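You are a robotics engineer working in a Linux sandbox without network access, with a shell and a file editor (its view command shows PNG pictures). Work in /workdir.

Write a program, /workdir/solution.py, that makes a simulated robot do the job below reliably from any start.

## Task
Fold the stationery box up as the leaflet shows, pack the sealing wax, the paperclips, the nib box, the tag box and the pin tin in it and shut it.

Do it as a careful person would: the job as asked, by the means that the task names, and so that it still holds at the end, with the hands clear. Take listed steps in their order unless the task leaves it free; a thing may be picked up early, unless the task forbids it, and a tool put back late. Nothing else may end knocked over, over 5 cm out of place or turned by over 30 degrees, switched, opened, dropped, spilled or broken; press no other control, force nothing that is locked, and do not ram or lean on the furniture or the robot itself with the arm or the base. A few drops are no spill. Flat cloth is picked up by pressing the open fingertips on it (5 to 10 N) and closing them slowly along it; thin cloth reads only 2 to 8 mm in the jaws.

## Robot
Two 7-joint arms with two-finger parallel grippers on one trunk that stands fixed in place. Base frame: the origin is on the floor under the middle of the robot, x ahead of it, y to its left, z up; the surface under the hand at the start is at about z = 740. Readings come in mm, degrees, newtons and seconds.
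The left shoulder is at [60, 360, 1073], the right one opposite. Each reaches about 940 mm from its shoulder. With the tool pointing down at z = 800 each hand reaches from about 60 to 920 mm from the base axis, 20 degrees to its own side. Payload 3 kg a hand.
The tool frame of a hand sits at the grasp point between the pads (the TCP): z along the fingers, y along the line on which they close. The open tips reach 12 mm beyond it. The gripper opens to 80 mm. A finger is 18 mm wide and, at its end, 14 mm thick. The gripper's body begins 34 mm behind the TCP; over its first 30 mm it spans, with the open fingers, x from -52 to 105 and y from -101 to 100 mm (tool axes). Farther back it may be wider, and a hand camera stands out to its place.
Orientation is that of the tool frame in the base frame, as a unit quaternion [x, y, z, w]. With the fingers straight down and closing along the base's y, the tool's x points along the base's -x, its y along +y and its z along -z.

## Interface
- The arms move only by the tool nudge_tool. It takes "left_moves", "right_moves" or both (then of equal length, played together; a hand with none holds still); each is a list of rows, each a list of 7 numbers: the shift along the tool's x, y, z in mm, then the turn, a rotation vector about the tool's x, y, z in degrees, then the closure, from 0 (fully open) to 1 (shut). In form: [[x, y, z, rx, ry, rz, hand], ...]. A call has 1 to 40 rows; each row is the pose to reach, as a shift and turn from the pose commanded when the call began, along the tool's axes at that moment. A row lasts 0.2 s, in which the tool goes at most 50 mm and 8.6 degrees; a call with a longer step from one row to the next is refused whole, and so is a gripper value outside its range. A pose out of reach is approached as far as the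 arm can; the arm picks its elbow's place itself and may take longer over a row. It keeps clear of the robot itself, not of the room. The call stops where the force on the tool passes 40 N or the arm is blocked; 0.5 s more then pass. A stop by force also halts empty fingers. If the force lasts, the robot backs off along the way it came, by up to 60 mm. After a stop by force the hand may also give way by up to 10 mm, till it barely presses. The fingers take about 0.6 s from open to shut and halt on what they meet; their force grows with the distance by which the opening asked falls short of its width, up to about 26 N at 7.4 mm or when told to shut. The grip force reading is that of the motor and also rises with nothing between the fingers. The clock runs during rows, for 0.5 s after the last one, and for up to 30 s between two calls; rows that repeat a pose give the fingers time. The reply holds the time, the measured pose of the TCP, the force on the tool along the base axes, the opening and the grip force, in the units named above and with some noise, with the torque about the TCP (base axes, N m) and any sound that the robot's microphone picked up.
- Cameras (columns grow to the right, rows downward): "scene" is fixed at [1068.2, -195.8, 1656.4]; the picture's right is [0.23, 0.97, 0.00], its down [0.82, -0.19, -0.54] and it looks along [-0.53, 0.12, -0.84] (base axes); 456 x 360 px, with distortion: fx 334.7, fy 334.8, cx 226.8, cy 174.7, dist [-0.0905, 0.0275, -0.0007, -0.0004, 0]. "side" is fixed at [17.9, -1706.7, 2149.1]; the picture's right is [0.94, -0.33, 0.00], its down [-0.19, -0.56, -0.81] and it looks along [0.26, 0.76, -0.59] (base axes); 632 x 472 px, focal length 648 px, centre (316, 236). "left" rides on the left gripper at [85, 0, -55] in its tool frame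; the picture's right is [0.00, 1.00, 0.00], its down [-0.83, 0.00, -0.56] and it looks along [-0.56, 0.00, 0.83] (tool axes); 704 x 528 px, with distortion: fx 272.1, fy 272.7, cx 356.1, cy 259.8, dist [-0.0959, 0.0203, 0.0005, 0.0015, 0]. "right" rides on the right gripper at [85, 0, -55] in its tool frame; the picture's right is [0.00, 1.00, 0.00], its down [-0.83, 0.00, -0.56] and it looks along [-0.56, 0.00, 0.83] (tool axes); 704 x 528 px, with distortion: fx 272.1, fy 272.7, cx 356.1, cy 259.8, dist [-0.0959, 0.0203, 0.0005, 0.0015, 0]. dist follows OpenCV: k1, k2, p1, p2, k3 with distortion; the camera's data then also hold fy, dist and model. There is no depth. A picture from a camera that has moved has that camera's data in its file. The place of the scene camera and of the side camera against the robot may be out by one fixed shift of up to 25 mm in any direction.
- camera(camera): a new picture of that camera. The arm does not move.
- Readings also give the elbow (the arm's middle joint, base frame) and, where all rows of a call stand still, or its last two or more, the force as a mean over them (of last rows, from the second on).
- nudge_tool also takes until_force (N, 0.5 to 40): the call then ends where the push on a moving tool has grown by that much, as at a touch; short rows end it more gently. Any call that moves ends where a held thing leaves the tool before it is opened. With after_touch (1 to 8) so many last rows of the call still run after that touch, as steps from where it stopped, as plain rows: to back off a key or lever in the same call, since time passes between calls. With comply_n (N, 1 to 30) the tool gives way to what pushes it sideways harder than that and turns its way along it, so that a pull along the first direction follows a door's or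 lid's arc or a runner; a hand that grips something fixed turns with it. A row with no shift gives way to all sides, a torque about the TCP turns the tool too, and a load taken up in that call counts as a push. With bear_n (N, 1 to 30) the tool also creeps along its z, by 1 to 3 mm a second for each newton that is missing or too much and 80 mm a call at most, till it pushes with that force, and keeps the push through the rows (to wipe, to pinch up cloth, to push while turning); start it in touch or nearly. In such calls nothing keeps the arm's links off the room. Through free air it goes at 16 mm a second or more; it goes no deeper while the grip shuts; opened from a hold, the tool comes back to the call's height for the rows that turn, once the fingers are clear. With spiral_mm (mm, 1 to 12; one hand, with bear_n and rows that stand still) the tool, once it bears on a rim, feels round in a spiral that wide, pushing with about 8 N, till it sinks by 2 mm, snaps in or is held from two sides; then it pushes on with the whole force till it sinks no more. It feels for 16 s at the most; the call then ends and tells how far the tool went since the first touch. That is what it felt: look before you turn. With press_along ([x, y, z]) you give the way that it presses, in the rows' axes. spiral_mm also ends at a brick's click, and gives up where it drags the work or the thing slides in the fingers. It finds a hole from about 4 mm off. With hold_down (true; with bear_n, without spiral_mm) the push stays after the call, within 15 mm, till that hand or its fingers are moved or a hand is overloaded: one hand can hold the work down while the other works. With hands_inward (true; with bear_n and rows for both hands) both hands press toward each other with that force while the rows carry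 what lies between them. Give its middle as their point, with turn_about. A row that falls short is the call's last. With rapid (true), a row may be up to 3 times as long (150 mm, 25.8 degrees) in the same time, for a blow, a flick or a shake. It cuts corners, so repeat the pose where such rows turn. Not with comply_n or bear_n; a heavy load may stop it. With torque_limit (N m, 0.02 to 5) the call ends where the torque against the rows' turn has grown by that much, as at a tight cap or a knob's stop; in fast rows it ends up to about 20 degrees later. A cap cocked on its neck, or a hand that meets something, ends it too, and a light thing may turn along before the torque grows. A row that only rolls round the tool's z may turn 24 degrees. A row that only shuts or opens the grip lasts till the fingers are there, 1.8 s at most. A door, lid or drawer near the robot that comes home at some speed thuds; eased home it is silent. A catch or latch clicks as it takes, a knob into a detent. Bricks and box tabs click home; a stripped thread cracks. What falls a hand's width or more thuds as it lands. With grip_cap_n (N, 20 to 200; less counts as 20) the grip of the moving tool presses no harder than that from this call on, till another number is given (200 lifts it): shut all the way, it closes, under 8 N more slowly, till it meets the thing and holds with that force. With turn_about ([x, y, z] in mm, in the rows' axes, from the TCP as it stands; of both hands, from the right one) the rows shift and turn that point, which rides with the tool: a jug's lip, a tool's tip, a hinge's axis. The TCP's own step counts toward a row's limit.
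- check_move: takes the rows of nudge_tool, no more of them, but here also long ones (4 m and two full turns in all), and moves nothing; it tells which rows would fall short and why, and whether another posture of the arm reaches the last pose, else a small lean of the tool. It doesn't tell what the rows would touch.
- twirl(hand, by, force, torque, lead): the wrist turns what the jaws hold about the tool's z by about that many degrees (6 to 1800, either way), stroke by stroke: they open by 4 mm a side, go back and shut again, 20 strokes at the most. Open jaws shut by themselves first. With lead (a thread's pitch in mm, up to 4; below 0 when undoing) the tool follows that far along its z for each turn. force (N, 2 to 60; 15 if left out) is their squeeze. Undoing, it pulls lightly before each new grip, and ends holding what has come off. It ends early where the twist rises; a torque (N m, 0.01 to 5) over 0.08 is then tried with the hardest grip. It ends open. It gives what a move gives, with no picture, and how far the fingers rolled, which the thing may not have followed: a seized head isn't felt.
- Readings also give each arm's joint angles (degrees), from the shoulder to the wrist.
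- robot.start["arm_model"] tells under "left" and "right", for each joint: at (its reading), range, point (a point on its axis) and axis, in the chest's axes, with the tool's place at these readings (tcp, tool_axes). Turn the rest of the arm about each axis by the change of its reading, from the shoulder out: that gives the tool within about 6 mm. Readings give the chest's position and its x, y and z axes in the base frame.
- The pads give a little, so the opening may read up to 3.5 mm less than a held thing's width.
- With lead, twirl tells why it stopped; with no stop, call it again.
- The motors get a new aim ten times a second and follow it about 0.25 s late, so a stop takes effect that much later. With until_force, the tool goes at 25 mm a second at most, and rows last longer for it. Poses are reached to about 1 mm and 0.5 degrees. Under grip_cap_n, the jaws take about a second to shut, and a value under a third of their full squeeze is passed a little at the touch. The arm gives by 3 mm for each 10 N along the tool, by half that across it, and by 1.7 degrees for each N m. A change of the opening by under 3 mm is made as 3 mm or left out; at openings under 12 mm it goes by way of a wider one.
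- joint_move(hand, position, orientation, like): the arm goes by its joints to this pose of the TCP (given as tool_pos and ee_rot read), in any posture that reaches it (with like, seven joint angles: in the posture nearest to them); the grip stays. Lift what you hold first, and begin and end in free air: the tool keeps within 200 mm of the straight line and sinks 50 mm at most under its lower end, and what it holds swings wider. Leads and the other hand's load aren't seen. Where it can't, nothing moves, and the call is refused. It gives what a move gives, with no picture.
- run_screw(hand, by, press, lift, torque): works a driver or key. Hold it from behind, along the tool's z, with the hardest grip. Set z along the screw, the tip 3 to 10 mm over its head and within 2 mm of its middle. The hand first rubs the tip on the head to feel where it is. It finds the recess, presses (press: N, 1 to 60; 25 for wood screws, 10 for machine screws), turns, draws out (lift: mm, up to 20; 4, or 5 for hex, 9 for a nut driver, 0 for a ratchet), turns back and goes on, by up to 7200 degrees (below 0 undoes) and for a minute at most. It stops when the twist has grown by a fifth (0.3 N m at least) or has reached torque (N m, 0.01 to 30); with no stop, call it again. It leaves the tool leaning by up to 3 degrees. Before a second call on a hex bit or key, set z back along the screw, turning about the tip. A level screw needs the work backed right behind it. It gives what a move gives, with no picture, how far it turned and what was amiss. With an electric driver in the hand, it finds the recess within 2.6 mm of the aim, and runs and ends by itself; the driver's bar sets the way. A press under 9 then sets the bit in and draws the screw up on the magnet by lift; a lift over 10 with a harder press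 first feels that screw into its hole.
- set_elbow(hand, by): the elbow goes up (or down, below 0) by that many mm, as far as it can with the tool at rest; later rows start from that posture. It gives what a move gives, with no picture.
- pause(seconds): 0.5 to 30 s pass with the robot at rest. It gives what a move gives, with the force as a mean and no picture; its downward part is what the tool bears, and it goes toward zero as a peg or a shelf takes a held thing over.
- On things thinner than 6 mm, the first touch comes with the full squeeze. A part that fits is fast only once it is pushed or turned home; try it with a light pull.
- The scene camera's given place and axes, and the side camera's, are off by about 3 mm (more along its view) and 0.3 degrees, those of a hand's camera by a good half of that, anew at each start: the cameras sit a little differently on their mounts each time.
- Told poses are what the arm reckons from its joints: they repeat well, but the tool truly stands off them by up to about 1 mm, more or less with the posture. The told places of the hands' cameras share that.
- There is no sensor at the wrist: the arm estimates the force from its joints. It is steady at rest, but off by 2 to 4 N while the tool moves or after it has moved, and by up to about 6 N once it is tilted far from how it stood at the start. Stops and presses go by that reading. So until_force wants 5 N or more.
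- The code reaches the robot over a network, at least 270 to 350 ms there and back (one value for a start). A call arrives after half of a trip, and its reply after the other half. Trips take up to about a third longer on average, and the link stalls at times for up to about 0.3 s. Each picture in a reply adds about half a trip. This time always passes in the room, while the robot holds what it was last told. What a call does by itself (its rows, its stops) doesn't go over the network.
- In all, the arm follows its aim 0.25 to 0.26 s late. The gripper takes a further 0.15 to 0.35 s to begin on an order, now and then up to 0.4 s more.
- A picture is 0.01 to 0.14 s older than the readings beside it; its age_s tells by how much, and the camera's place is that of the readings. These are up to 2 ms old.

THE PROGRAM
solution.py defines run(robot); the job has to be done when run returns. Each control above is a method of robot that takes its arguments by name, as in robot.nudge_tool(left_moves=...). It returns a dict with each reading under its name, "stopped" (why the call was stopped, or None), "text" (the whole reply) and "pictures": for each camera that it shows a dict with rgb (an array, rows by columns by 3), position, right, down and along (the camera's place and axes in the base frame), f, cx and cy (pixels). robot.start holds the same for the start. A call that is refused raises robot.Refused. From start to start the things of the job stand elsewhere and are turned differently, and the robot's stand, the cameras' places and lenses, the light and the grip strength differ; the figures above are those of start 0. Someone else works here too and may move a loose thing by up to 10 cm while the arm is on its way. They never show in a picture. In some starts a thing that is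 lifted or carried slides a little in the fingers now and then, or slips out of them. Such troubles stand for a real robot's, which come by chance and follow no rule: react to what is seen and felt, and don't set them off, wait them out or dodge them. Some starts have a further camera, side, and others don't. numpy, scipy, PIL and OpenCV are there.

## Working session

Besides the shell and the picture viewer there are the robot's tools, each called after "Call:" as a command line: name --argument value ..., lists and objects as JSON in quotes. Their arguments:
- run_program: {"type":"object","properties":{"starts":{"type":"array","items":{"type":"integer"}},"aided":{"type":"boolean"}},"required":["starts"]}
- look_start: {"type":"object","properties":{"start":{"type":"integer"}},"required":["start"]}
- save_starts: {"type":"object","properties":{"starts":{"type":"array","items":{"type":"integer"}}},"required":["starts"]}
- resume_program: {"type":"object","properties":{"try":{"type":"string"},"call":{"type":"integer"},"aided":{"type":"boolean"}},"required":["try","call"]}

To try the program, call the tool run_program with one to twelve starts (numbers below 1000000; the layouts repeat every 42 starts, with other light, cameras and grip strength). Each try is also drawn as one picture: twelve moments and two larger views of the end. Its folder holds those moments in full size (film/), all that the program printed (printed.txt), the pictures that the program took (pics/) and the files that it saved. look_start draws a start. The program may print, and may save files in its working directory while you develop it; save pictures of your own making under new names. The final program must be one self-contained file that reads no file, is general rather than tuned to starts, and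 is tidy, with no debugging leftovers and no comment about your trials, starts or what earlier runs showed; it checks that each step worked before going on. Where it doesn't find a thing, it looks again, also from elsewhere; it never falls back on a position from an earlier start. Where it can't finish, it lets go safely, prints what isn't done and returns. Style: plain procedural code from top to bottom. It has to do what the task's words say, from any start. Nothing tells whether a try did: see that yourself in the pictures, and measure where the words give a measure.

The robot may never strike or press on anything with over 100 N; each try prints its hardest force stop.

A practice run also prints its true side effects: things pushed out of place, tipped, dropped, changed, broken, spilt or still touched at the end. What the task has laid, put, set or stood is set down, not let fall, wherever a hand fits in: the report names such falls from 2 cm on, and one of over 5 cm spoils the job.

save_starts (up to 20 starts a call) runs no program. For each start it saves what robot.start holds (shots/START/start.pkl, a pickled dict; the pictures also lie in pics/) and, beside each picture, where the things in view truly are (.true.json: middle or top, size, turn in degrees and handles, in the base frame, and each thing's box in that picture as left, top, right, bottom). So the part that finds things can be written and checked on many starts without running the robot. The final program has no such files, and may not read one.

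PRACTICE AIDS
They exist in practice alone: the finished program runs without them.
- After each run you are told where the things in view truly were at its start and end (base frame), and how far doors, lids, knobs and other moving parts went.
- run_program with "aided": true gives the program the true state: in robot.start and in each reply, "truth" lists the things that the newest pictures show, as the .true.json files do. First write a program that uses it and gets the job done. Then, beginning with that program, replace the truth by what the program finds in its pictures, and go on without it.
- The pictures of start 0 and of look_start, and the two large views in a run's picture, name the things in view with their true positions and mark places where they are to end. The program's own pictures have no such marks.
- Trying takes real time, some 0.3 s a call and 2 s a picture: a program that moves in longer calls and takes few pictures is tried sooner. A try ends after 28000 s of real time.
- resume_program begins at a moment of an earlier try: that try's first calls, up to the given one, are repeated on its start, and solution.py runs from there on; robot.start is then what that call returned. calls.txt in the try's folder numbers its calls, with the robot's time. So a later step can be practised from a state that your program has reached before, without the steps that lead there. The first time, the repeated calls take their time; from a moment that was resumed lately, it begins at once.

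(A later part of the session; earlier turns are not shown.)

```bash
cd /workdir && for f in exp_049.py exp_056.py exp_059.py exp_061.py exp_070.py; do echo "#### $f"; cat $f; done; cat tv.py data.py
```

```text
#### exp_049.py
def main(robot):
    begin(robot); true_frame()
    fold_side(near()); fold_side(-near())
    for end in(-EY,EY):
        h=hand_at(end); H=other(h)
        ph=stand(-end*155,attitude(-end,-end,15),72)
        come({H:(ph,0.1),h:(tip(110*end+100*UP,attitude(near())),1)}); press(H,ph,16)
        for out in(near(),-near()):
            snap(h); true_frame(); fold_ear(h,out,end,150 if end[1]<0 else 130,lean=5)
    go({h:[rise(h,130)] for h in HANDS})
    snap('scene'); S['r']=robot.pause(seconds=.5); true_frame()
    h=hand_at(-EY); H=other(h); u=EY
    ph=stand(V(0,50,0),attitude(EY,EY,12),80)
    R=attitude(-EY,near(),12)
    come({H:(ph,0),h:(tip(V(0,-200,20),R),1)}); press(H,ph,20)
    snap(h); true_frame()
    hinge=V(0,-131,0); L=51.5
    to_edge(h,hinge,u,L,R)
    move({h:arc(hinge+7*u,u,R,[L],[0])},step=3,settle=1); show('push',h)
    for a in range(20,121,20):
        A=np.linspace(a-20,a,4)[1:]
        move({h:[arc(hinge+np.interp(x,[30,90],[7,2])*u,u,R,[L-np.interp(x,[30,90],[0,4])],[x])[0] for x in A]},step=6); show(f'lift {a}',h)
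    move({h:arc(hinge,u,R,[L+15],[110])},step=10); show('released')
#### exp_056.py
def on_inner(fw,bend,r):
    wt=min(88,bend-12)
    return V(0,-81.5,1.4)+48.2*d2(fw)+6.7*d2(fw+wt)+r*d2(fw+bend)+1.4*d2(fw+bend-90)
def main(robot):
    begin(robot); true_frame()
    h=hand_at(-EY); H=other(h); u=EY
    R=attitude(-EY,-EY,22); off=V(-9,0,12)
    R0=attitude(-EY,-EY,15)
    for out in(EX,-EX):
        P=lambda x,z:tip(x*out-62*EY+z*UP,R0,corner(R0,-out)*V(0,1,1))
        move({h:[rise(h,80),P(118,80),P(118,36)]})
        move({h:[P(98,36)]},step=3,settle=2); show('square',h)
        move({h:[P(118,36),P(118,80)]},step=15); show('released',h)
    move({h:[(*tip(V(0,-190,80),R,off),1),tip(V(0,-186,12),R,off)]})
    for fw,b,r,lean in((0,25,34,22),(5,42,31,22),(20,48,31,22),(45,48,31,22),(70,50,32,22),(82,55,33,22),(84,70,36,22),(84,85,40,20),(84,96,44,15),(84,110,27,10),(84,125,27,10),(84,140,27,10)):
        R2=attitude(-EY,-EY,lean)
        move({h:[tip(on_inner(fw,b,r),R2,V(-9 if b<100 else 9,0,12))]},step=5); show(f'{fw} {b}',h)
    S['r']=robot.pause(seconds=2); show('dwell',h)
    move({h:[tip(on_inner(80,b,30),R2,V(9,0,12)) for b in(130,100,60)]+[tip(V(0,-70,110),R2)]},step=10); show('released',h)
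    R=attitude(near()); s=np.sign(R[1,1])
    ph=stand(EY*155,attitude(EY,EY,15),72)
    def lead(fw,b,r,w): return (*tip(on_inner(fw,b,r),R,V(0,s*(w/2+14*(b<=92)),12)),1-w/80)
    come({H:(ph,0.1),h:(tip(V(0,-100,110),R),.25)}); press(H,ph,16)
    snap(h); true_frame()
    move({h:[lead(52,60,43,60)]},step=15)
    for a in((55,85,43,60),(70,88,43,60),(88,92,44,60),(88,110,33,55),(88,130,35,45),(88,150,38,32),(88,165,40,22)):
        move({h:[lead(*a)]},step=5); show(f'{a}',h)
    go({H:[(ph[0]+10*UP,ph[1])]})
    move({h:[(*tip(V(0,-78,10),R),1)]},step=3,settle=8); show('closed',h)
    for z in(5,2,-1):
        move({h:[tip(V(0,-78,z),R)]},step=2,settle=1); show(f'z {z}',h)
    move({h:[tip(V(0,-78,8),R)]},step=2,settle=1)
    move({h:[(*tip(V(0,-78,8),R),.8)]},settle=3); show('open',h)
#### exp_059.py
def mv(*a,**k):
    try: move(*a,**k)
    except Abort: pass
def main(robot):
    begin(robot); true_frame()
    h=hand_at(-EY); H=other(h); u=EY; S['g'][h]=1
    ph=stand(EY*105,attitude(EY,EY,15),30)
    move({H:[rise(H,70),(ph[0]+60*UP,ph[1],1-30/80)]},settle=3); press(H,ph,16)
    p=where(h)
    for a in(3,6,9,12,6,0,-4):
        R=attitude(near(),-EY,a)
        mv({h:[(*tip(p,R),1)]},turn=1,settle=2); show(f'lean {a}',h); print('     M',S['B'][1].T@S['r'][h+'_moment']*10)
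    R=attitude(near())
    mv({h:[(*tip(p,R),.8)]},settle=3); show('open',h)
    mv({h:[(*tip(p,R),.65)]},settle=3); show('open',h)
    look(h)
#### exp_061.py
def main(robot):
    begin(robot); true_frame()
    h=hand_at(EY); H=other(h); o=EY
    move({x:[rise(x,130)] for x in HANDS},settle=4); sync(h); sync(H)
    for out in(near(),-near()):
        u=-out; R=attitude(near(),o,15); hinge=92*out+250*o
        ph,g=(stand(45*u+145*o,attitude(-o,-o,20),80),0) if out@near()>0 else (stand(20*u+115*o,attitude(u),80),0)
        up=lambda p:(V(*p[0][:2],TABLE+110),p[1])
        pw=tip(hinge-48*u+12*UP,R,corner(R,u))
        go({h:fly(h,(W(V(0,330,130)),R),1,130),H:fly(H,(W(V(0,0,130)),ph[1]),g,130)})
        go({h:[up(pw)],H:[up(ph)]})
        press(H,ph); snap(H); true_frame()
        lift(h,hinge,u,40,R); true_frame()
        swing(h,hinge,u,40,R,158,dwell=25)
    u=-EY; R=attitude(EY,near(),12); hinge=282.7*EY; ph=stand(150*EY,attitude(-EY,-EY,12),80)
    go({h:fly(h,(W(V(0,330,130)),R),1,130),H:fly(H,(W(V(0,60,130)),ph[1]),0,130)})
    go({H:[up(ph)]}); press(H,ph,20); snap(H); true_frame()
    lift(h,hinge,u,40.3,R); swing(h,hinge,u,40.3,R,170,dwell=25)
    go({x:[rise(x,130)] for x in HANDS}); look(h); look('scene')
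#### exp_070.py
def e2(a): return V(0,cs(a)[0],cs(a)[1])
def on_lid(bw,lid,r,d=-1.4): return V(0,81.5,1.4)+48*e2(bw)+r*e2(bw+lid)+d*e2(bw+lid+90)
def main(robot):
    begin(robot); true_frame()
    h=hand_at(EY); H=other(h); u=-EY
    move({x:[rise(x,130)] for x in HANDS},settle=4); sync(h); sync(H)
    up=lambda p:(V(*p[0][:2],TABLE+110),p[1])
    R=attitude(EY,near(),12); hinge=282.7*EY; ph=stand(150*EY,attitude(-EY,-EY,12),80)
    go({h:fly(h,(W(V(0,330,130)),R),1,130),H:fly(H,(W(V(0,60,130)),ph[1]),0,130)})
    go({H:[up(ph)]}); press(H,ph,20); snap(H); true_frame()
    lift(h,hinge,u,40.3,R); swing(h,hinge,u,40.3,R,133,dwell=25)
    go({x:[rise(x,130)] for x in HANDS})
    ph=stand(-78*EY,attitude(-EY,-EY,15),80,51)
    go({H:fly(H,(ph[0]+30*UP,ph[1]),0,80),h:fly(h,tip(V(0,200,130),attitude(near())),1,130)}); press(H,ph,16)
    for out in(near(),-near()):
        snap(h); true_frame(); fold_ear(h,out,EY,150,lean=1,a0=54)
    go({x:[rise(x,130)] for x in HANDS})
    ph=tip(97*near()+V(0,-46,32),attitude(-EY,-EY,30))
    go({H:fly(H,(ph[0]+35*UP,ph[1]),.7,80)})
    move({H:[ph]},step=10); move({H:[(*ph,1)]},settle=3); show('pinch',H)
    X=92*near()
    def grip(bw,l,lean): return tip(X+on_lid(bw,l,110,24),attitude(EY,EY,lean),(0,0,2))
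    p=grip(0,0,12)
    go({h:fly(h,(p[0]+40*UP,p[1]),.6,130)})
    move({h:[grip(0,0,12)]},step=15); move({h:[(*grip(0,0,12),1)]},settle=3); show('pinch',h,H)
    move({h:[grip(*a) for a in((5,8,5),(15,15,-3),(28,18,-10),(40,18,-15))]},step=8); show('up',h,H)
    S['r']=robot.pause(seconds=4)
    move({h:[grip(24,10,-8)]},step=8)
    move({h:[(*grip(24,10,-8),.6)]},settle=3); show('open',h,H)
    move({h:[tip(X+on_lid(24,10,120,70),attitude(EY,EY,-8),(0,0,2)),rise(h,200)]})
    R=attitude(EY,EY,22); off=V(-9,0,12)
    go({h:[(*tip(V(0,300,200),R,off),1)]}); snap('scene')
    move({h:[tip(V(0,295,25),R,off)]}); true_frame()
    for bw,l,r in((14,1,160),(20,2,144),(30,8,140),(45,12,135),(60,15,130),(75,20,130),(88,28,110),(90,44,70)):
        move({h:[tip(on_lid(bw,l,r),R,off)]},step=8); show(f'{bw} {l}',h)
    move({H:[(*ph,.7)]},settle=3); go({H:[(ph[0]-35*ph[1][:,2],ph[1]),(W(V(0,-160,80)),ph[1],1)]}); show('left',h)
    move({h:[tip(on_lid(90,l,70),R,off) for l in(55,65,72)]},step=4); show('72',h); true_frame()
    R2=attitude(-EY,-EY,25)
    def on_flap(l,f,d): return on_lid(90,l,153.2,0)+d*e2(90+l+f)+1.4*e2(l+f)
    go({H:[tip(on_flap(71,60,28)-10*EY,R2,off)]})
    for f in(90,100,108):
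        go({H:[tip(on_flap(71,f,26),R2,off)]},step=3); show(f'tuck {f}',h,H)
    for l,d in((74,26),(77,24),(80,18)):
        go({h:[tip(on_lid(90,l+1,70),R,off)],H:[tip(on_flap(l,106,d),R2,off)]},step=2); show(f'{l}',h,H)
    go({H:[tip(V(0,-90,62),R2,off)]},step=4); go({H:[tip(V(0,-160,80),R2,off)]}); show('horn off',h)
    for l in(86,91,97):
        move({h:[tip(on_lid(90,l,70),R,off)]},step=2,settle=1); show(f'{l}',h)
    S['r']=robot.pause(seconds=5); show('dwell',h)
    move({h:[tip(on_lid(90,80,70),R,off)]},step=3); show('up',h)
    move({h:[tip(on_lid(88,50,70),R,off)]},step=10); show('up',h)
    S['r']=robot.pause(seconds=30); look('scene')
import time,sys
from data import *
exec(open('src/10_model.py').read()+open('src/20_vision.py').read())
np.set_printoptions(suppress=True,precision=1,linewidth=200)
ims=[];acc=0
for d in sorted(glob.glob('runs/072_*')):
    k=int(d.split('start')[1]); s,T=load(k%42); job.table_tint={}; job.mount={}
    t=time.time(); fs=[f for f in hand_pics(d) if '/000' not in f]
    views=[make_view(f.split('_')[-1][:-4],pic(f)) for f in fs]
    find_blank(views); find_table(views); tp=true_pose(T); b=job.box
    e=np.array([b['x'],b['y'],b['yaw']])-tp; e[2]=(e[2]+180)%360-180
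    t1=time.time()-t; E=[]; flat=job.bare|footprint(solids_of('box',b))
    for n in THINGS:
        r=find_thing(views,n,job.top)
        E.append(None if r is None else [round(r['x']-T[n]['centre'][0],1),round(r['y']-T[n]['centre'][1],1),round((r['yaw']-T[n]['yaw']+90)%180-90)*(n!='pin tin')])
        if r: flat|=distance_to(footprint(solids_of(n,r)))<20
    print(k,e,np.array(list(job.mount.values())),f'{t1:.1f} {time.time()-t:.1f}\n   ',' '.join(str(np.array(x)) for x in E))
    im=np.zeros(GRID.shape,'u1'); im[job.top]=(0,0,200); im[flat]=(0,200,200); im[job.bare]=(120,120,40)
    for x in(400,500,600,700,800,900): im[(x-250)//5,::4]=255
    for y in(-600,-400,-200,0,200,400,600): im[::4,(y+750)//5]=255
    im=im[::-1,::-1].copy(); cv2.putText(im,str(k),(2,14),0,.5,(255,255,255)); ims.append(im)
    v,u=np.meshgrid(np.arange(-200*3,340*3)/3,np.arange(-160*3,160*3)/3); o,A=frame_of(b)
    P=o+np.stack([u,v,0*u+2.8],-1)@A.T
    for f,w in list(zip(fs,views))[2:]:
        c=pic(f); rgb=cv2.undistort(c['rgb'],w.lens,c['dist']); q=project(w,P).astype('f4')
        acc=acc+cv2.remap(np.dstack([rgb*w.clear[...,None],w.clear]).astype('f4'),q[...,0],q[...,1],cv2.INTER_LINEAR)
cv2.imwrite('pics/m8.png',np.vstack([np.hstack(ims[:5]),np.hstack(ims[5:])]))
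acc=acc+acc[::-1]; o=(acc[...,2::-1]/acc[...,3:]).astype('u1')[480+90:].copy()
for n,p,h,a,c in BLANK:
    for x,y,z in c: cv2.circle(o,(int(round((y+200)*3)),int(round((x-30)*3))),1,(0,0,255),-1)
for k in range(-200,350,10): cv2.line(o,((k+200)*3,390),((k+200)*3,384 if k%50 else 375),(255,255,255))
cv2.imwrite('pics/m9.png',o)
import pickle,json,glob,numpy as np
def load(k):
    s=pickle.load(open(f'shots/{k}/start.pkl','rb')); T={}
    for f in glob.glob(f'shots/{k}/pics/*.true.json'):
        for t in json.load(open(f))['things']: T[t['name']]=t
    return s,T
import cv2
def pic(path):
    c=json.load(open(path[:-4]+'.json')); c={k:(np.array(v) if isinstance(v,list) else v) for k,v in c.items()}
    c['rgb']=cv2.imread(path)[...,::-1].copy(); return c
def hand_pics(d): return sorted(glob.glob(d+'/pics/*_left.png')+glob.glob(d+'/pics/*_right.png'))
def proj(cam,P):
    d=P-np.array(cam['position']); x=d@np.array(cam['right']);y=d@np.array(cam['down']);z=d@np.array(cam['along'])
    x=x/z;y=y/z
    k1,k2,p1,p2,k3=cam.get('dist',[0]*5); r2=x*x+y*y; f=1+k1*r2+k2*r2**2
    return (x*f+2*p1*x*y+p2*(r2+2*x*x))*cam['f']+cam['cx'],(y*f+p1*(r2+2*y*y)+2*p2*x*y)*cam.get('fy',cam['f'])+cam['cy']
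def true_pose(T):
    P={'':(0,0),' back wall':(0,81.5),' front wall':(0,-81.5),' left side':(-96.5,0),' right side':(96.5,0),' lid':(0,129.5),' lid flap':(0,282.7),' wall top':(0,-129.7),' inner wall':(0,-136.4)}
    n=[k for k in P if 'stationery box'+k in T]
    a=np.array([P[k] for k in n],float); b=np.array([T['stationery box'+k]['pivot' if k else 'centre'][:2] for k in n],float)
    a0=a-a.mean(0);b0=b-b.mean(0); y=np.arctan2((a0[:,0]*b0[:,1]-a0[:,1]*b0[:,0]).sum(),(a0*b0).sum())
    c=b.mean(0)-np.array([[np.cos(y),-np.sin(y)],[np.sin(y),np.cos(y)]])@a.mean(0)
    return np.array([*c,np.degrees(y)])
```

```bash
cd /workdir && for d in 049_start0 056_start0 059_start0 061_start0; do echo "### $d"; cat runs/$d/log.txt | cut -c1-220; done
```

```text
### 049_start0
13.8 hold 11 | r [45.5 -44.6 6.1] F[-6.0 -2.9 22.8] w80.0 | @556,-35,-8
20.1 push | l [-149.4 47.2 3.6] F[-8.8 1.0 5.7] | @559,-35,-9
22.7 lift | l [-141.1 47.6 28.6] F[-7.9 3.5 -0.7] | @559,-35,-9 ls=31
24.1 released | @559,-35,-9 ls=10
40.9 swing 158 | l [-69.6 46.2 22.8] F[-8.8 1.0 13.1] | @561,-35,-9 lbe=-40 lfe=-44 ls=150
43.7 released | @561,-35,-9 lbe=-20 lfe=-22 ls=88
59.1 hold 11 | l [-24.0 69.9 2.7] F[-6.6 6.2 25.4] w80.0 | @560,-36,-9 lbe=-20 ls=88
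65.7 push | r [151.5 -48.7 5.4] F[14.3 -2.7 -0.2] | @560,-36,-10 lbe=-20 ls=88 rs=1
68.4 lift | r [141.7 -49.3 32.1] F[10.8 -3.2 -0.7] | @559,-37,-10 lbe=-20 ls=88 rs=36
69.9 released | @559,-37,-10 lbe=-20 ls=88 rs=13
87.6 swing 158 | r [72.0 -46.8 24.2] F[9.1 0.4 10.2] | @559,-37,-10 lbe=-20 ls=88 rbe=-39 rfe=-36 rs=149
90.5 released | @559,-37,-10 lbe=-20 ls=88 rbe=-19 rfe=-18 rs=88
105.6 hold 7 | l [0.5 154.7 4.7] F[-5.9 -0.7 17.7] w72.0 | @559,-37,-10 lbe=-20 rbe=-19
120.4 ear -1.0 -1.0 | r [-73.1 -65.5 15.3] F[3.5 -1.1 -0.5] | @560,-37,-10 lbe=-20 lfe=151 ls=83 rbe=-19
123.4 released | @560,-37,-10 lbe=-20 lfe=88 rbe=-19
138.4 ear 1.0 -1.0 | r [71.8 -66.0 15.3] F[1.6 -0.5 -1.8] | @560,-37,-10 lbe=-20 rbe=-19 rfe=146 rs=83
141.3 released | @560,-37,-10 lbe=-20 rbe=-19 rfe=85
154.0 hold 5 | r [0.3 -154.4 5.4] F[-3.2 -1.0 15.3] w72.0 | @560,-36,-10 lbe=-20 lfe=88 rbe=-19 rfe=85
163.2 ear -1.0 1.0 | l [-65.4 74.4 15.9] F[-0.1 2.3 1.3] | @560,-36,-10 lbe=127 lfe=88 ls=83 rfe=85
166.0 released | @560,-36,-10 lbe=66 lfe=88 rfe=85
175.7 ear 1.0 1.0 | l [65.5 74.2 15.5] F[-0.6 2.9 0.0] | @560,-36,-10 lfe=88 rbe=128 rfe=85 rs=83
178.7 released | @560,-36,-10 lfe=88 rbe=67 rfe=85
197.1 hold 9 | l [1.0 50.1 4.3] F[-4.6 3.9 21.6] w79.7 | @560,-37,-10 lbe=66 lfe=88 ls=83 rbe=67 rs=83
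203.4 push | r [13.3 -189.1 3.1] F[1.1 -10.9 4.8] | @561,-35,-10 lbe=66 ls=83 rbe=67 rfe=85 rs=83
205.0 lift 20 | r [13.2 -186.3 18.7] F[2.5 -11.8 0.2] | @561,-35,-10 fw=3 iw=6 lbe=66 ls=83 rbe=67 rfe=85 rs=83 wt=6
206.4 lift 40 | r [13.3 -177.2 35.6] F[0.1 -13.5 4.1] | @561,-35,-10 fw=3 iw=15 lbe=66 ls=83 rbe=67 rfe=85 rs=83 wt=18
208.0 lift 60 | r [13.0 -162.7 47.3] F[0.2 -8.5 7.6] | @561,-35,-10 iw=18 lbe=66 ls=83 rbe=67 rfe=85 rs=83 wt=41
209.4 lift 80 | r [12.9 -146.0 53.9] F[-1.0 -6.0 10.1] | @561,-35,-10 iw=19 lbe=66 lfe=88 rbe=67 rfe=85 rs=83 wt=61
210.9 lift 100 | r [12.9 -128.2 54.6] F[-1.2 -2.7 12.3] | @561,-35,-10 iw=19 lbe=66 lfe=88 rbe=67 rfe=85 rs=83 wt=81
212.4 lift 120 | r [12.8 -110.3 49.3] F[-3.6 2.5 12.3] | @561,-35,-10 iw=18 lbe=66 lfe=88 rbe=67 rfe=85 rs=83 wt=102
213.9 released | @562,-35,-10 fw=1 iw=7 lbe=66 lfe=88 rbe=67 rfe=85 rs=83 wt=51
### 056_start0
242.0 square | r [112.0 -62.3 36.0] F[3.1 -0.8 -1.1] | @562,-36,-10 iw=4 lbe=66 ls=83 rbe=67 rfe=85 rs=89 wt=21
244.6 released | r [132.0 -62.9 80.1] F[2.9 -0.5 -1.6] | @562,-36,-10 lbe=66 lfe=88 ls=83 rbe=67 rfe=85 rs=88
251.2 square | r [-112.1 -63.0 35.5] F[0.4 1.3 -2.0] | @562,-36,-10 iw=4 lbe=66 lfe=88 ls=89 rbe=67 rs=88 wt=21
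253.5 released | r [-131.6 -62.4 80.1] F[1.6 -0.5 -1.4] | @562,-36,-10 lbe=66 lfe=88 ls=89 rbe=67 rfe=85 rs=88
258.6 0 25 | r [0.0 -177.5 13.1] F[2.5 -3.3 -0.4] | @562,-36,-10 iw=8 lbe=66 ls=89 rbe=67 rfe=85 rs=88 wt=27
260.3 5 42 | r [0.5 -166.8 28.3] F[2.4 -2.5 -0.9] | @562,-36,-10 fw=6 iw=11 lbe=66 ls=89 rbe=67 rfe=85 rs=88 wt=35
262.2 20 48 | r [-0.1 -152.7 48.0] F[3.0 -1.3 -2.4] | @562,-36,-10 fw=18 iw=12 lbe=66 lfe=88 rbe=67 rfe=85 rs=88 wt=38
264.6 45 48 | r [0.4 -125.6 70.1] F[2.6 -3.0 -0.7] | @562,-36,-10 fw=42 iw=12 lbe=66 lfe=88 rbe=67 rfe=85 rs=88 wt=41
267.1 70 50 | r [0.4 -90.3 78.1] F[2.4 -2.5 -1.0] | @562,-36,-10 fw=70 iw=12 lbe=66 lfe=88 rbe=67 rfe=87 rs=87 wt=37
269.1 82 55 | r [0.2 -70.8 74.9] F[2.0 -1.9 0.7] | @562,-36,-10 fw=84 iw=12 lbe=66 lfe=89 rbe=67 rfe=89 rs=87 wt=40
270.6 84 70 | r [0.3 -58.6 67.7] F[2.7 -1.9 1.5] | @562,-36,-10 fw=90 iw=14 lbe=66 lfe=90 rbe=67 rfe=91 rs=87 wt=46
272.0 84 85 | r [0.6 -52.9 59.9] F[1.9 -7.9 4.6] | @562,-36,-10 fw=91 iw=15 lbe=66 lfe=94 rbe=67 rfe=93 rs=87 wt=65
273.3 84 96 | r [0.3 -46.2 51.7] F[2.6 -2.9 5.5] | @562,-36,-10 fw=91 iw=15 lbe=66 lfe=94 rbe=67 rfe=94 rs=88 wt=82
274.5 84 110 | r [0.4 -45.4 48.3] F[2.5 -2.1 4.7] | @562,-36,-10 fw=91 iw=15 lbe=66 lfe=94 rbe=67 rfe=94 rs=89 wt=88
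275.9 84 125 | r [0.5 -46.3 43.8] F[0.9 0.6 7.7] | @562,-36,-10 fw=91 iw=20 lbe=66 lfe=94 rbe=67 rfe=94 rs=90 wt=93
277.1 84 140 | r [-0.3 -48.7 36.5] F[1.0 6.2 5.4] | @562,-36,-10 fw=89 iw=34 lbe=66 lfe=91 rbe=67 rfe=90 rs=90 wt=98
280.1 dwell | r [-0.3 -49.0 36.1] F[1.1 5.6 4.8] | @562,-36,-10 fw=88 iw=35 lbe=66 lfe=90 rbe=67 rfe=90 rs=90 wt=97
283.0 released | r [-0.1 -70.4 109.3] F[1.0 -0.9 -0.4] | @562,-36,-10 fw=51 iw=17 lbe=66 lfe=88 ls=89 rbe=67 rs=88 wt=55
296.5 hold 3 | l [-2.2 154.9 4.5] F[-9.4 2.4 29.7] w72.3 | @561,-36,-10 fw=51 iw=17 lbe=66 lfe=88 rbe=67 rfe=86 wt=55
301.3 (55, 85, 43, 60) | r [-0.2 -117.3 75.3] F[2.1 -1.2 2.4] w60.2 | @561,-36,-10 fw=56 iw=18 lbe=66 lfe=88 rbe=67 rfe=86 wt=67
303.3 (70, 88, 43, 60) | r [-0.5 -98.2 68.3] F[1.5 -1.3 1.0] w60.2 | @561,-36,-10 fw=69 iw=19 lbe=66 lfe=88 rbe=67 rfe=87 wt=71
305.5 (88, 92, 44, 60) | r [-0.3 -77.4 52.2] F[1.9 -1.9 0.9] w60.2 | @561,-36,-10 fw=86 iw=20 lbe=66 lfe=89 rbe=67 rfe=89 wt=76
306.9 (88, 110, 33, 55) | r [-0.3 -72.6 42.4] F[1.7 -1.9 3.6] w55.0 | @561,-36,-10 fw=88 iw=23 lbe=66 lfe=90 rbe=67 rfe=91 wt=86
308.5 (88, 130, 35, 45) | r [-0.1 -71.6 31.2] F[1.4 0.0 5.0] w45.1 | @562,-36,-10 fw=88 iw=31 lbe=66 lfe=90 rbe=67 rfe=90 wt=97
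310.0 (88, 150, 38, 32) | r [0.1 -70.9 20.2] F[1.8 1.9 4.4] w32.6 | @562,-36,-10 fw=88 iw=50 lbe=66 lfe=90 rbe=67 rfe=90 wt=98
311.4 (88, 165, 40, 22) | r [-0.1 -72.2 16.3] F[0.9 5.8 7.8] w22.7 | @562,-36,-10 fw=89 iw=61 lbe=66 lfe=90 rbe=67 rfe=90 wt=97
315.6 closed | r [0.2 -75.2 15.3] F[-0.9 3.6 12.5] w21.1 | @561,-39,-9 fw=89 iw=70 lbe=66 lfe=90 rbe=67 rfe=90 wt=91
317.3 z 5 | r [0.1 -75.5 15.3] F[-5.3 -0.8 25.2] w19.8 | @561,-39,-9 fw=89 iw=77 lbe=66 lfe=90 rbe=67 rfe=90 wt=86
318.9 z 2 | r [0.2 -75.5 15.3] F[-7.5 -2.3 31.3] w19.5 | @561,-39,-9 fw=90 iw=79 lbe=66 lfe=90 rbe=67 rfe=90 wt=84
320.4 z -1 | r [0.5 -75.5 14.3] F[-9.0 -3.0 35.6] w19.5 | @561,-39,-9 fw=90 iw=80 lbe=66 lfe=90 rbe=67 rfe=90 wt=83
   ! 324.1 ['stopped in row 2 (right hand): the held thing left the tool']
     left elbow [319.0, 331.0, 1269.9] q [-0.4, 39.0, 22.0, 120.6, 4.4, 20.6, -86.9]
     right elbow [267.1, -243.0, 1296.8] q [30.6, 32.0, -3.1, 126.2, 7.1, 20.8, 30.7]
324.1 ABORT | l [-1.1 155.4 6.2] F[0.7 1.2 0.6] w72.3 | r [0.4 -75.5 14.5] F[-0.0 -0.3 3.0] w13.8 | @562,-36,-9 fw=89 iw=100 lbe=66 lfe=90 rbe=67 rfe=90 wt=72
### 059_start0
325.7 hold 7 | l [0.7 105.2 4.9] F[-5.7 2.2 18.1] w30.1 | @561,-43,-10 fw=90 iw=86 lbe=66 lfe=90 rbe=67 rfe=90 wt=79
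327.6 lean 3 | r [-0.5 -76.2 16.7] F[2.2 -2.4 5.1] w13.4 | @561,-43,-10 fw=89 iw=98 lbe=66 lfe=90 rbe=67 rfe=90 wt=73
     M [2.4 3.2 -2.3]
329.7 lean 6 | r [-0.4 -77.2 16.9] F[1.6 -1.8 5.3] w11.2 | @561,-43,-10 fw=90 iw=106 lbe=66 lfe=90 rbe=67 rfe=90 wt=70
     M [-3.1 4.4 -3.1]
331.6 lean 9 | r [-0.5 -77.0 16.8] F[2.0 -0.8 4.0] w11.8 | @561,-43,-10 fw=90 iw=107 lbe=66 lfe=90 rbe=67 rfe=90 wt=70
     M [-3.2 2.8 -1.8]
333.7 lean 12 | r [-0.5 -76.9 16.5] F[1.5 -0.8 4.3] w11.8 | @561,-43,-10 fw=90 iw=109 lbe=66 lfe=90 rbe=67 rfe=90 wt=71
     M [-4.4 4.0 -1.9]
336.3 lean 6 | r [-0.4 -77.7 15.8] F[2.5 -3.8 2.2] w10.2 | @561,-43,-10 fw=90 iw=100 lbe=66 lfe=90 rbe=67 rfe=90 wt=80
     M [-2.6 3.4 -1.1]
   ! 338.9 ['heard: click, click']
338.9 lean 0 | r [-0.4 -78.3 15.2] F[1.2 -4.8 3.9] w9.3 | @561,-43,-10 fw=90 iw=100 lbe=66 lfe=90 rbe=67 rfe=90 wt=80
     M [1.8 4.0 -2.7]
341.1 lean -4 | r [-0.0 -78.9 14.9] F[-1.7 -8.4 5.7] w9.9 | @562,-43,-10 fw=90 iw=100 lbe=66 lfe=90 rbe=67 rfe=90 wt=80
     M [6.6 0.1 -0.9]
343.7 open | r [-0.6 -76.2 14.9] F[1.4 0.0 1.2] w15.4 | @562,-43,-10 fw=90 iw=99 lbe=66 lfe=90 rbe=67 rfe=90 wt=80
345.8 open | r [-0.9 -75.3 14.9] F[1.9 0.4 1.5] w27.5 | @562,-43,-10 fw=90 iw=99 lbe=66 lfe=90 rbe=67 rfe=90 wt=80
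   seen right @562,-43,-10 fw=90 iw=99 lbe=66 lfe=90 rbe=67 rfe=90 wt=80
### 061_start0
364.6 hold 13 | r [45.0 146.0 6.1] F[-2.9 -5.3 21.7] w80.0 | @562,-42,-10 lbe=66 ls=89 rbe=67 rs=89
371.1 push | l [-136.2 238.4 4.2] F[-11.0 4.1 3.8] | @564,-42,-10 lbe=66 ls=89 rbe=67 rs=89
373.8 lift | l [-131.5 238.0 24.7] F[-11.8 4.7 -2.7] | @565,-42,-10 l=5 lbe=66 llw=16 ls=89 rbe=67 rs=89
375.1 released | @565,-42,-10 lbe=66 llw=2 ls=89 rbe=67 rs=89
391.1 swing 158 | l [-70.4 237.4 17.9] F[-1.3 -0.2 4.5] | @564,-41,-12 lbe=66 llw=155 ls=89 rbe=67 rs=89
393.7 released | @564,-41,-12 lbe=66 llw=91 ls=89 rbe=67 rs=89
408.6 hold 11 | r [-20.4 115.8 3.3] F[-4.4 -5.7 22.8] w80.0 | @563,-41,-12 lbe=66 llw=91 ls=89 rbe=67 rs=89
415.1 push | l [137.1 238.8 6.7] F[11.7 4.2 0.5] | @564,-40,-11 lbe=66 llw=91 ls=89 rbe=67 rlw=4 rs=89
417.8 lift | l [129.2 238.2 27.3] F[7.9 4.3 -0.3] | @564,-40,-11 lbe=66 llw=91 ls=89 rbe=67 rlw=35 rs=89
419.1 released | @564,-40,-11 lbe=66 llw=91 ls=89 rbe=67 rlw=13 rs=89
   ! 431.5 ['the left forearm leant on something, up to 11 N']
435.2 swing 158 | l [71.9 236.7 18.4] F[0.2 1.2 5.2] | @565,-39,-11 lbe=66 llw=91 ls=89 rbe=67 rlw=156 rs=89
437.9 released | @565,-39,-11 lbe=66 llw=91 ls=89 rbe=67 rlw=91 rs=89
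452.5 hold 10 | r [-0.4 151.1 4.9] F[-2.1 -4.7 18.5] w80.0 | @565,-39,-11 lbe=66 llw=91 ls=89 rbe=67 rlw=91 rs=89
459.3 push | l [14.4 331.0 4.0] F[-0.2 13.9 1.2] | @565,-39,-11 lbe=66 llw=91 ls=89 rbe=67 rlw=91 rs=89
462.0 lift | l [14.9 322.1 26.9] F[0.4 10.4 1.0] | @565,-39,-11 lbe=66 lfp=37 llw=91 ls=89 rbe=67 rlw=91 rs=89
463.4 released | @565,-39,-11 lbe=66 lfp=14 llw=91 ls=89 rbe=67 rlw=91 rs=89
479.7 swing 170 | l [14.2 260.0 11.7] F[0.2 2.7 7.0] | @565,-39,-11 lbe=66 lfp=168 llw=91 ls=89 rbe=67 rlw=91 rs=89
482.8 released | @565,-39,-11 lbe=66 lfp=99 llw=91 ls=89 rbe=67 rlw=91 rs=89
   seen left @565,-39,-11 lbe=66 lfp=99 llw=91 ls=89 rbe=67 rlw=91 rs=89
   seen scene @565,-39,-11 lbe=66 lfp=99 llw=91 ls=89 rbe=67 rlw=91 rs=89
```

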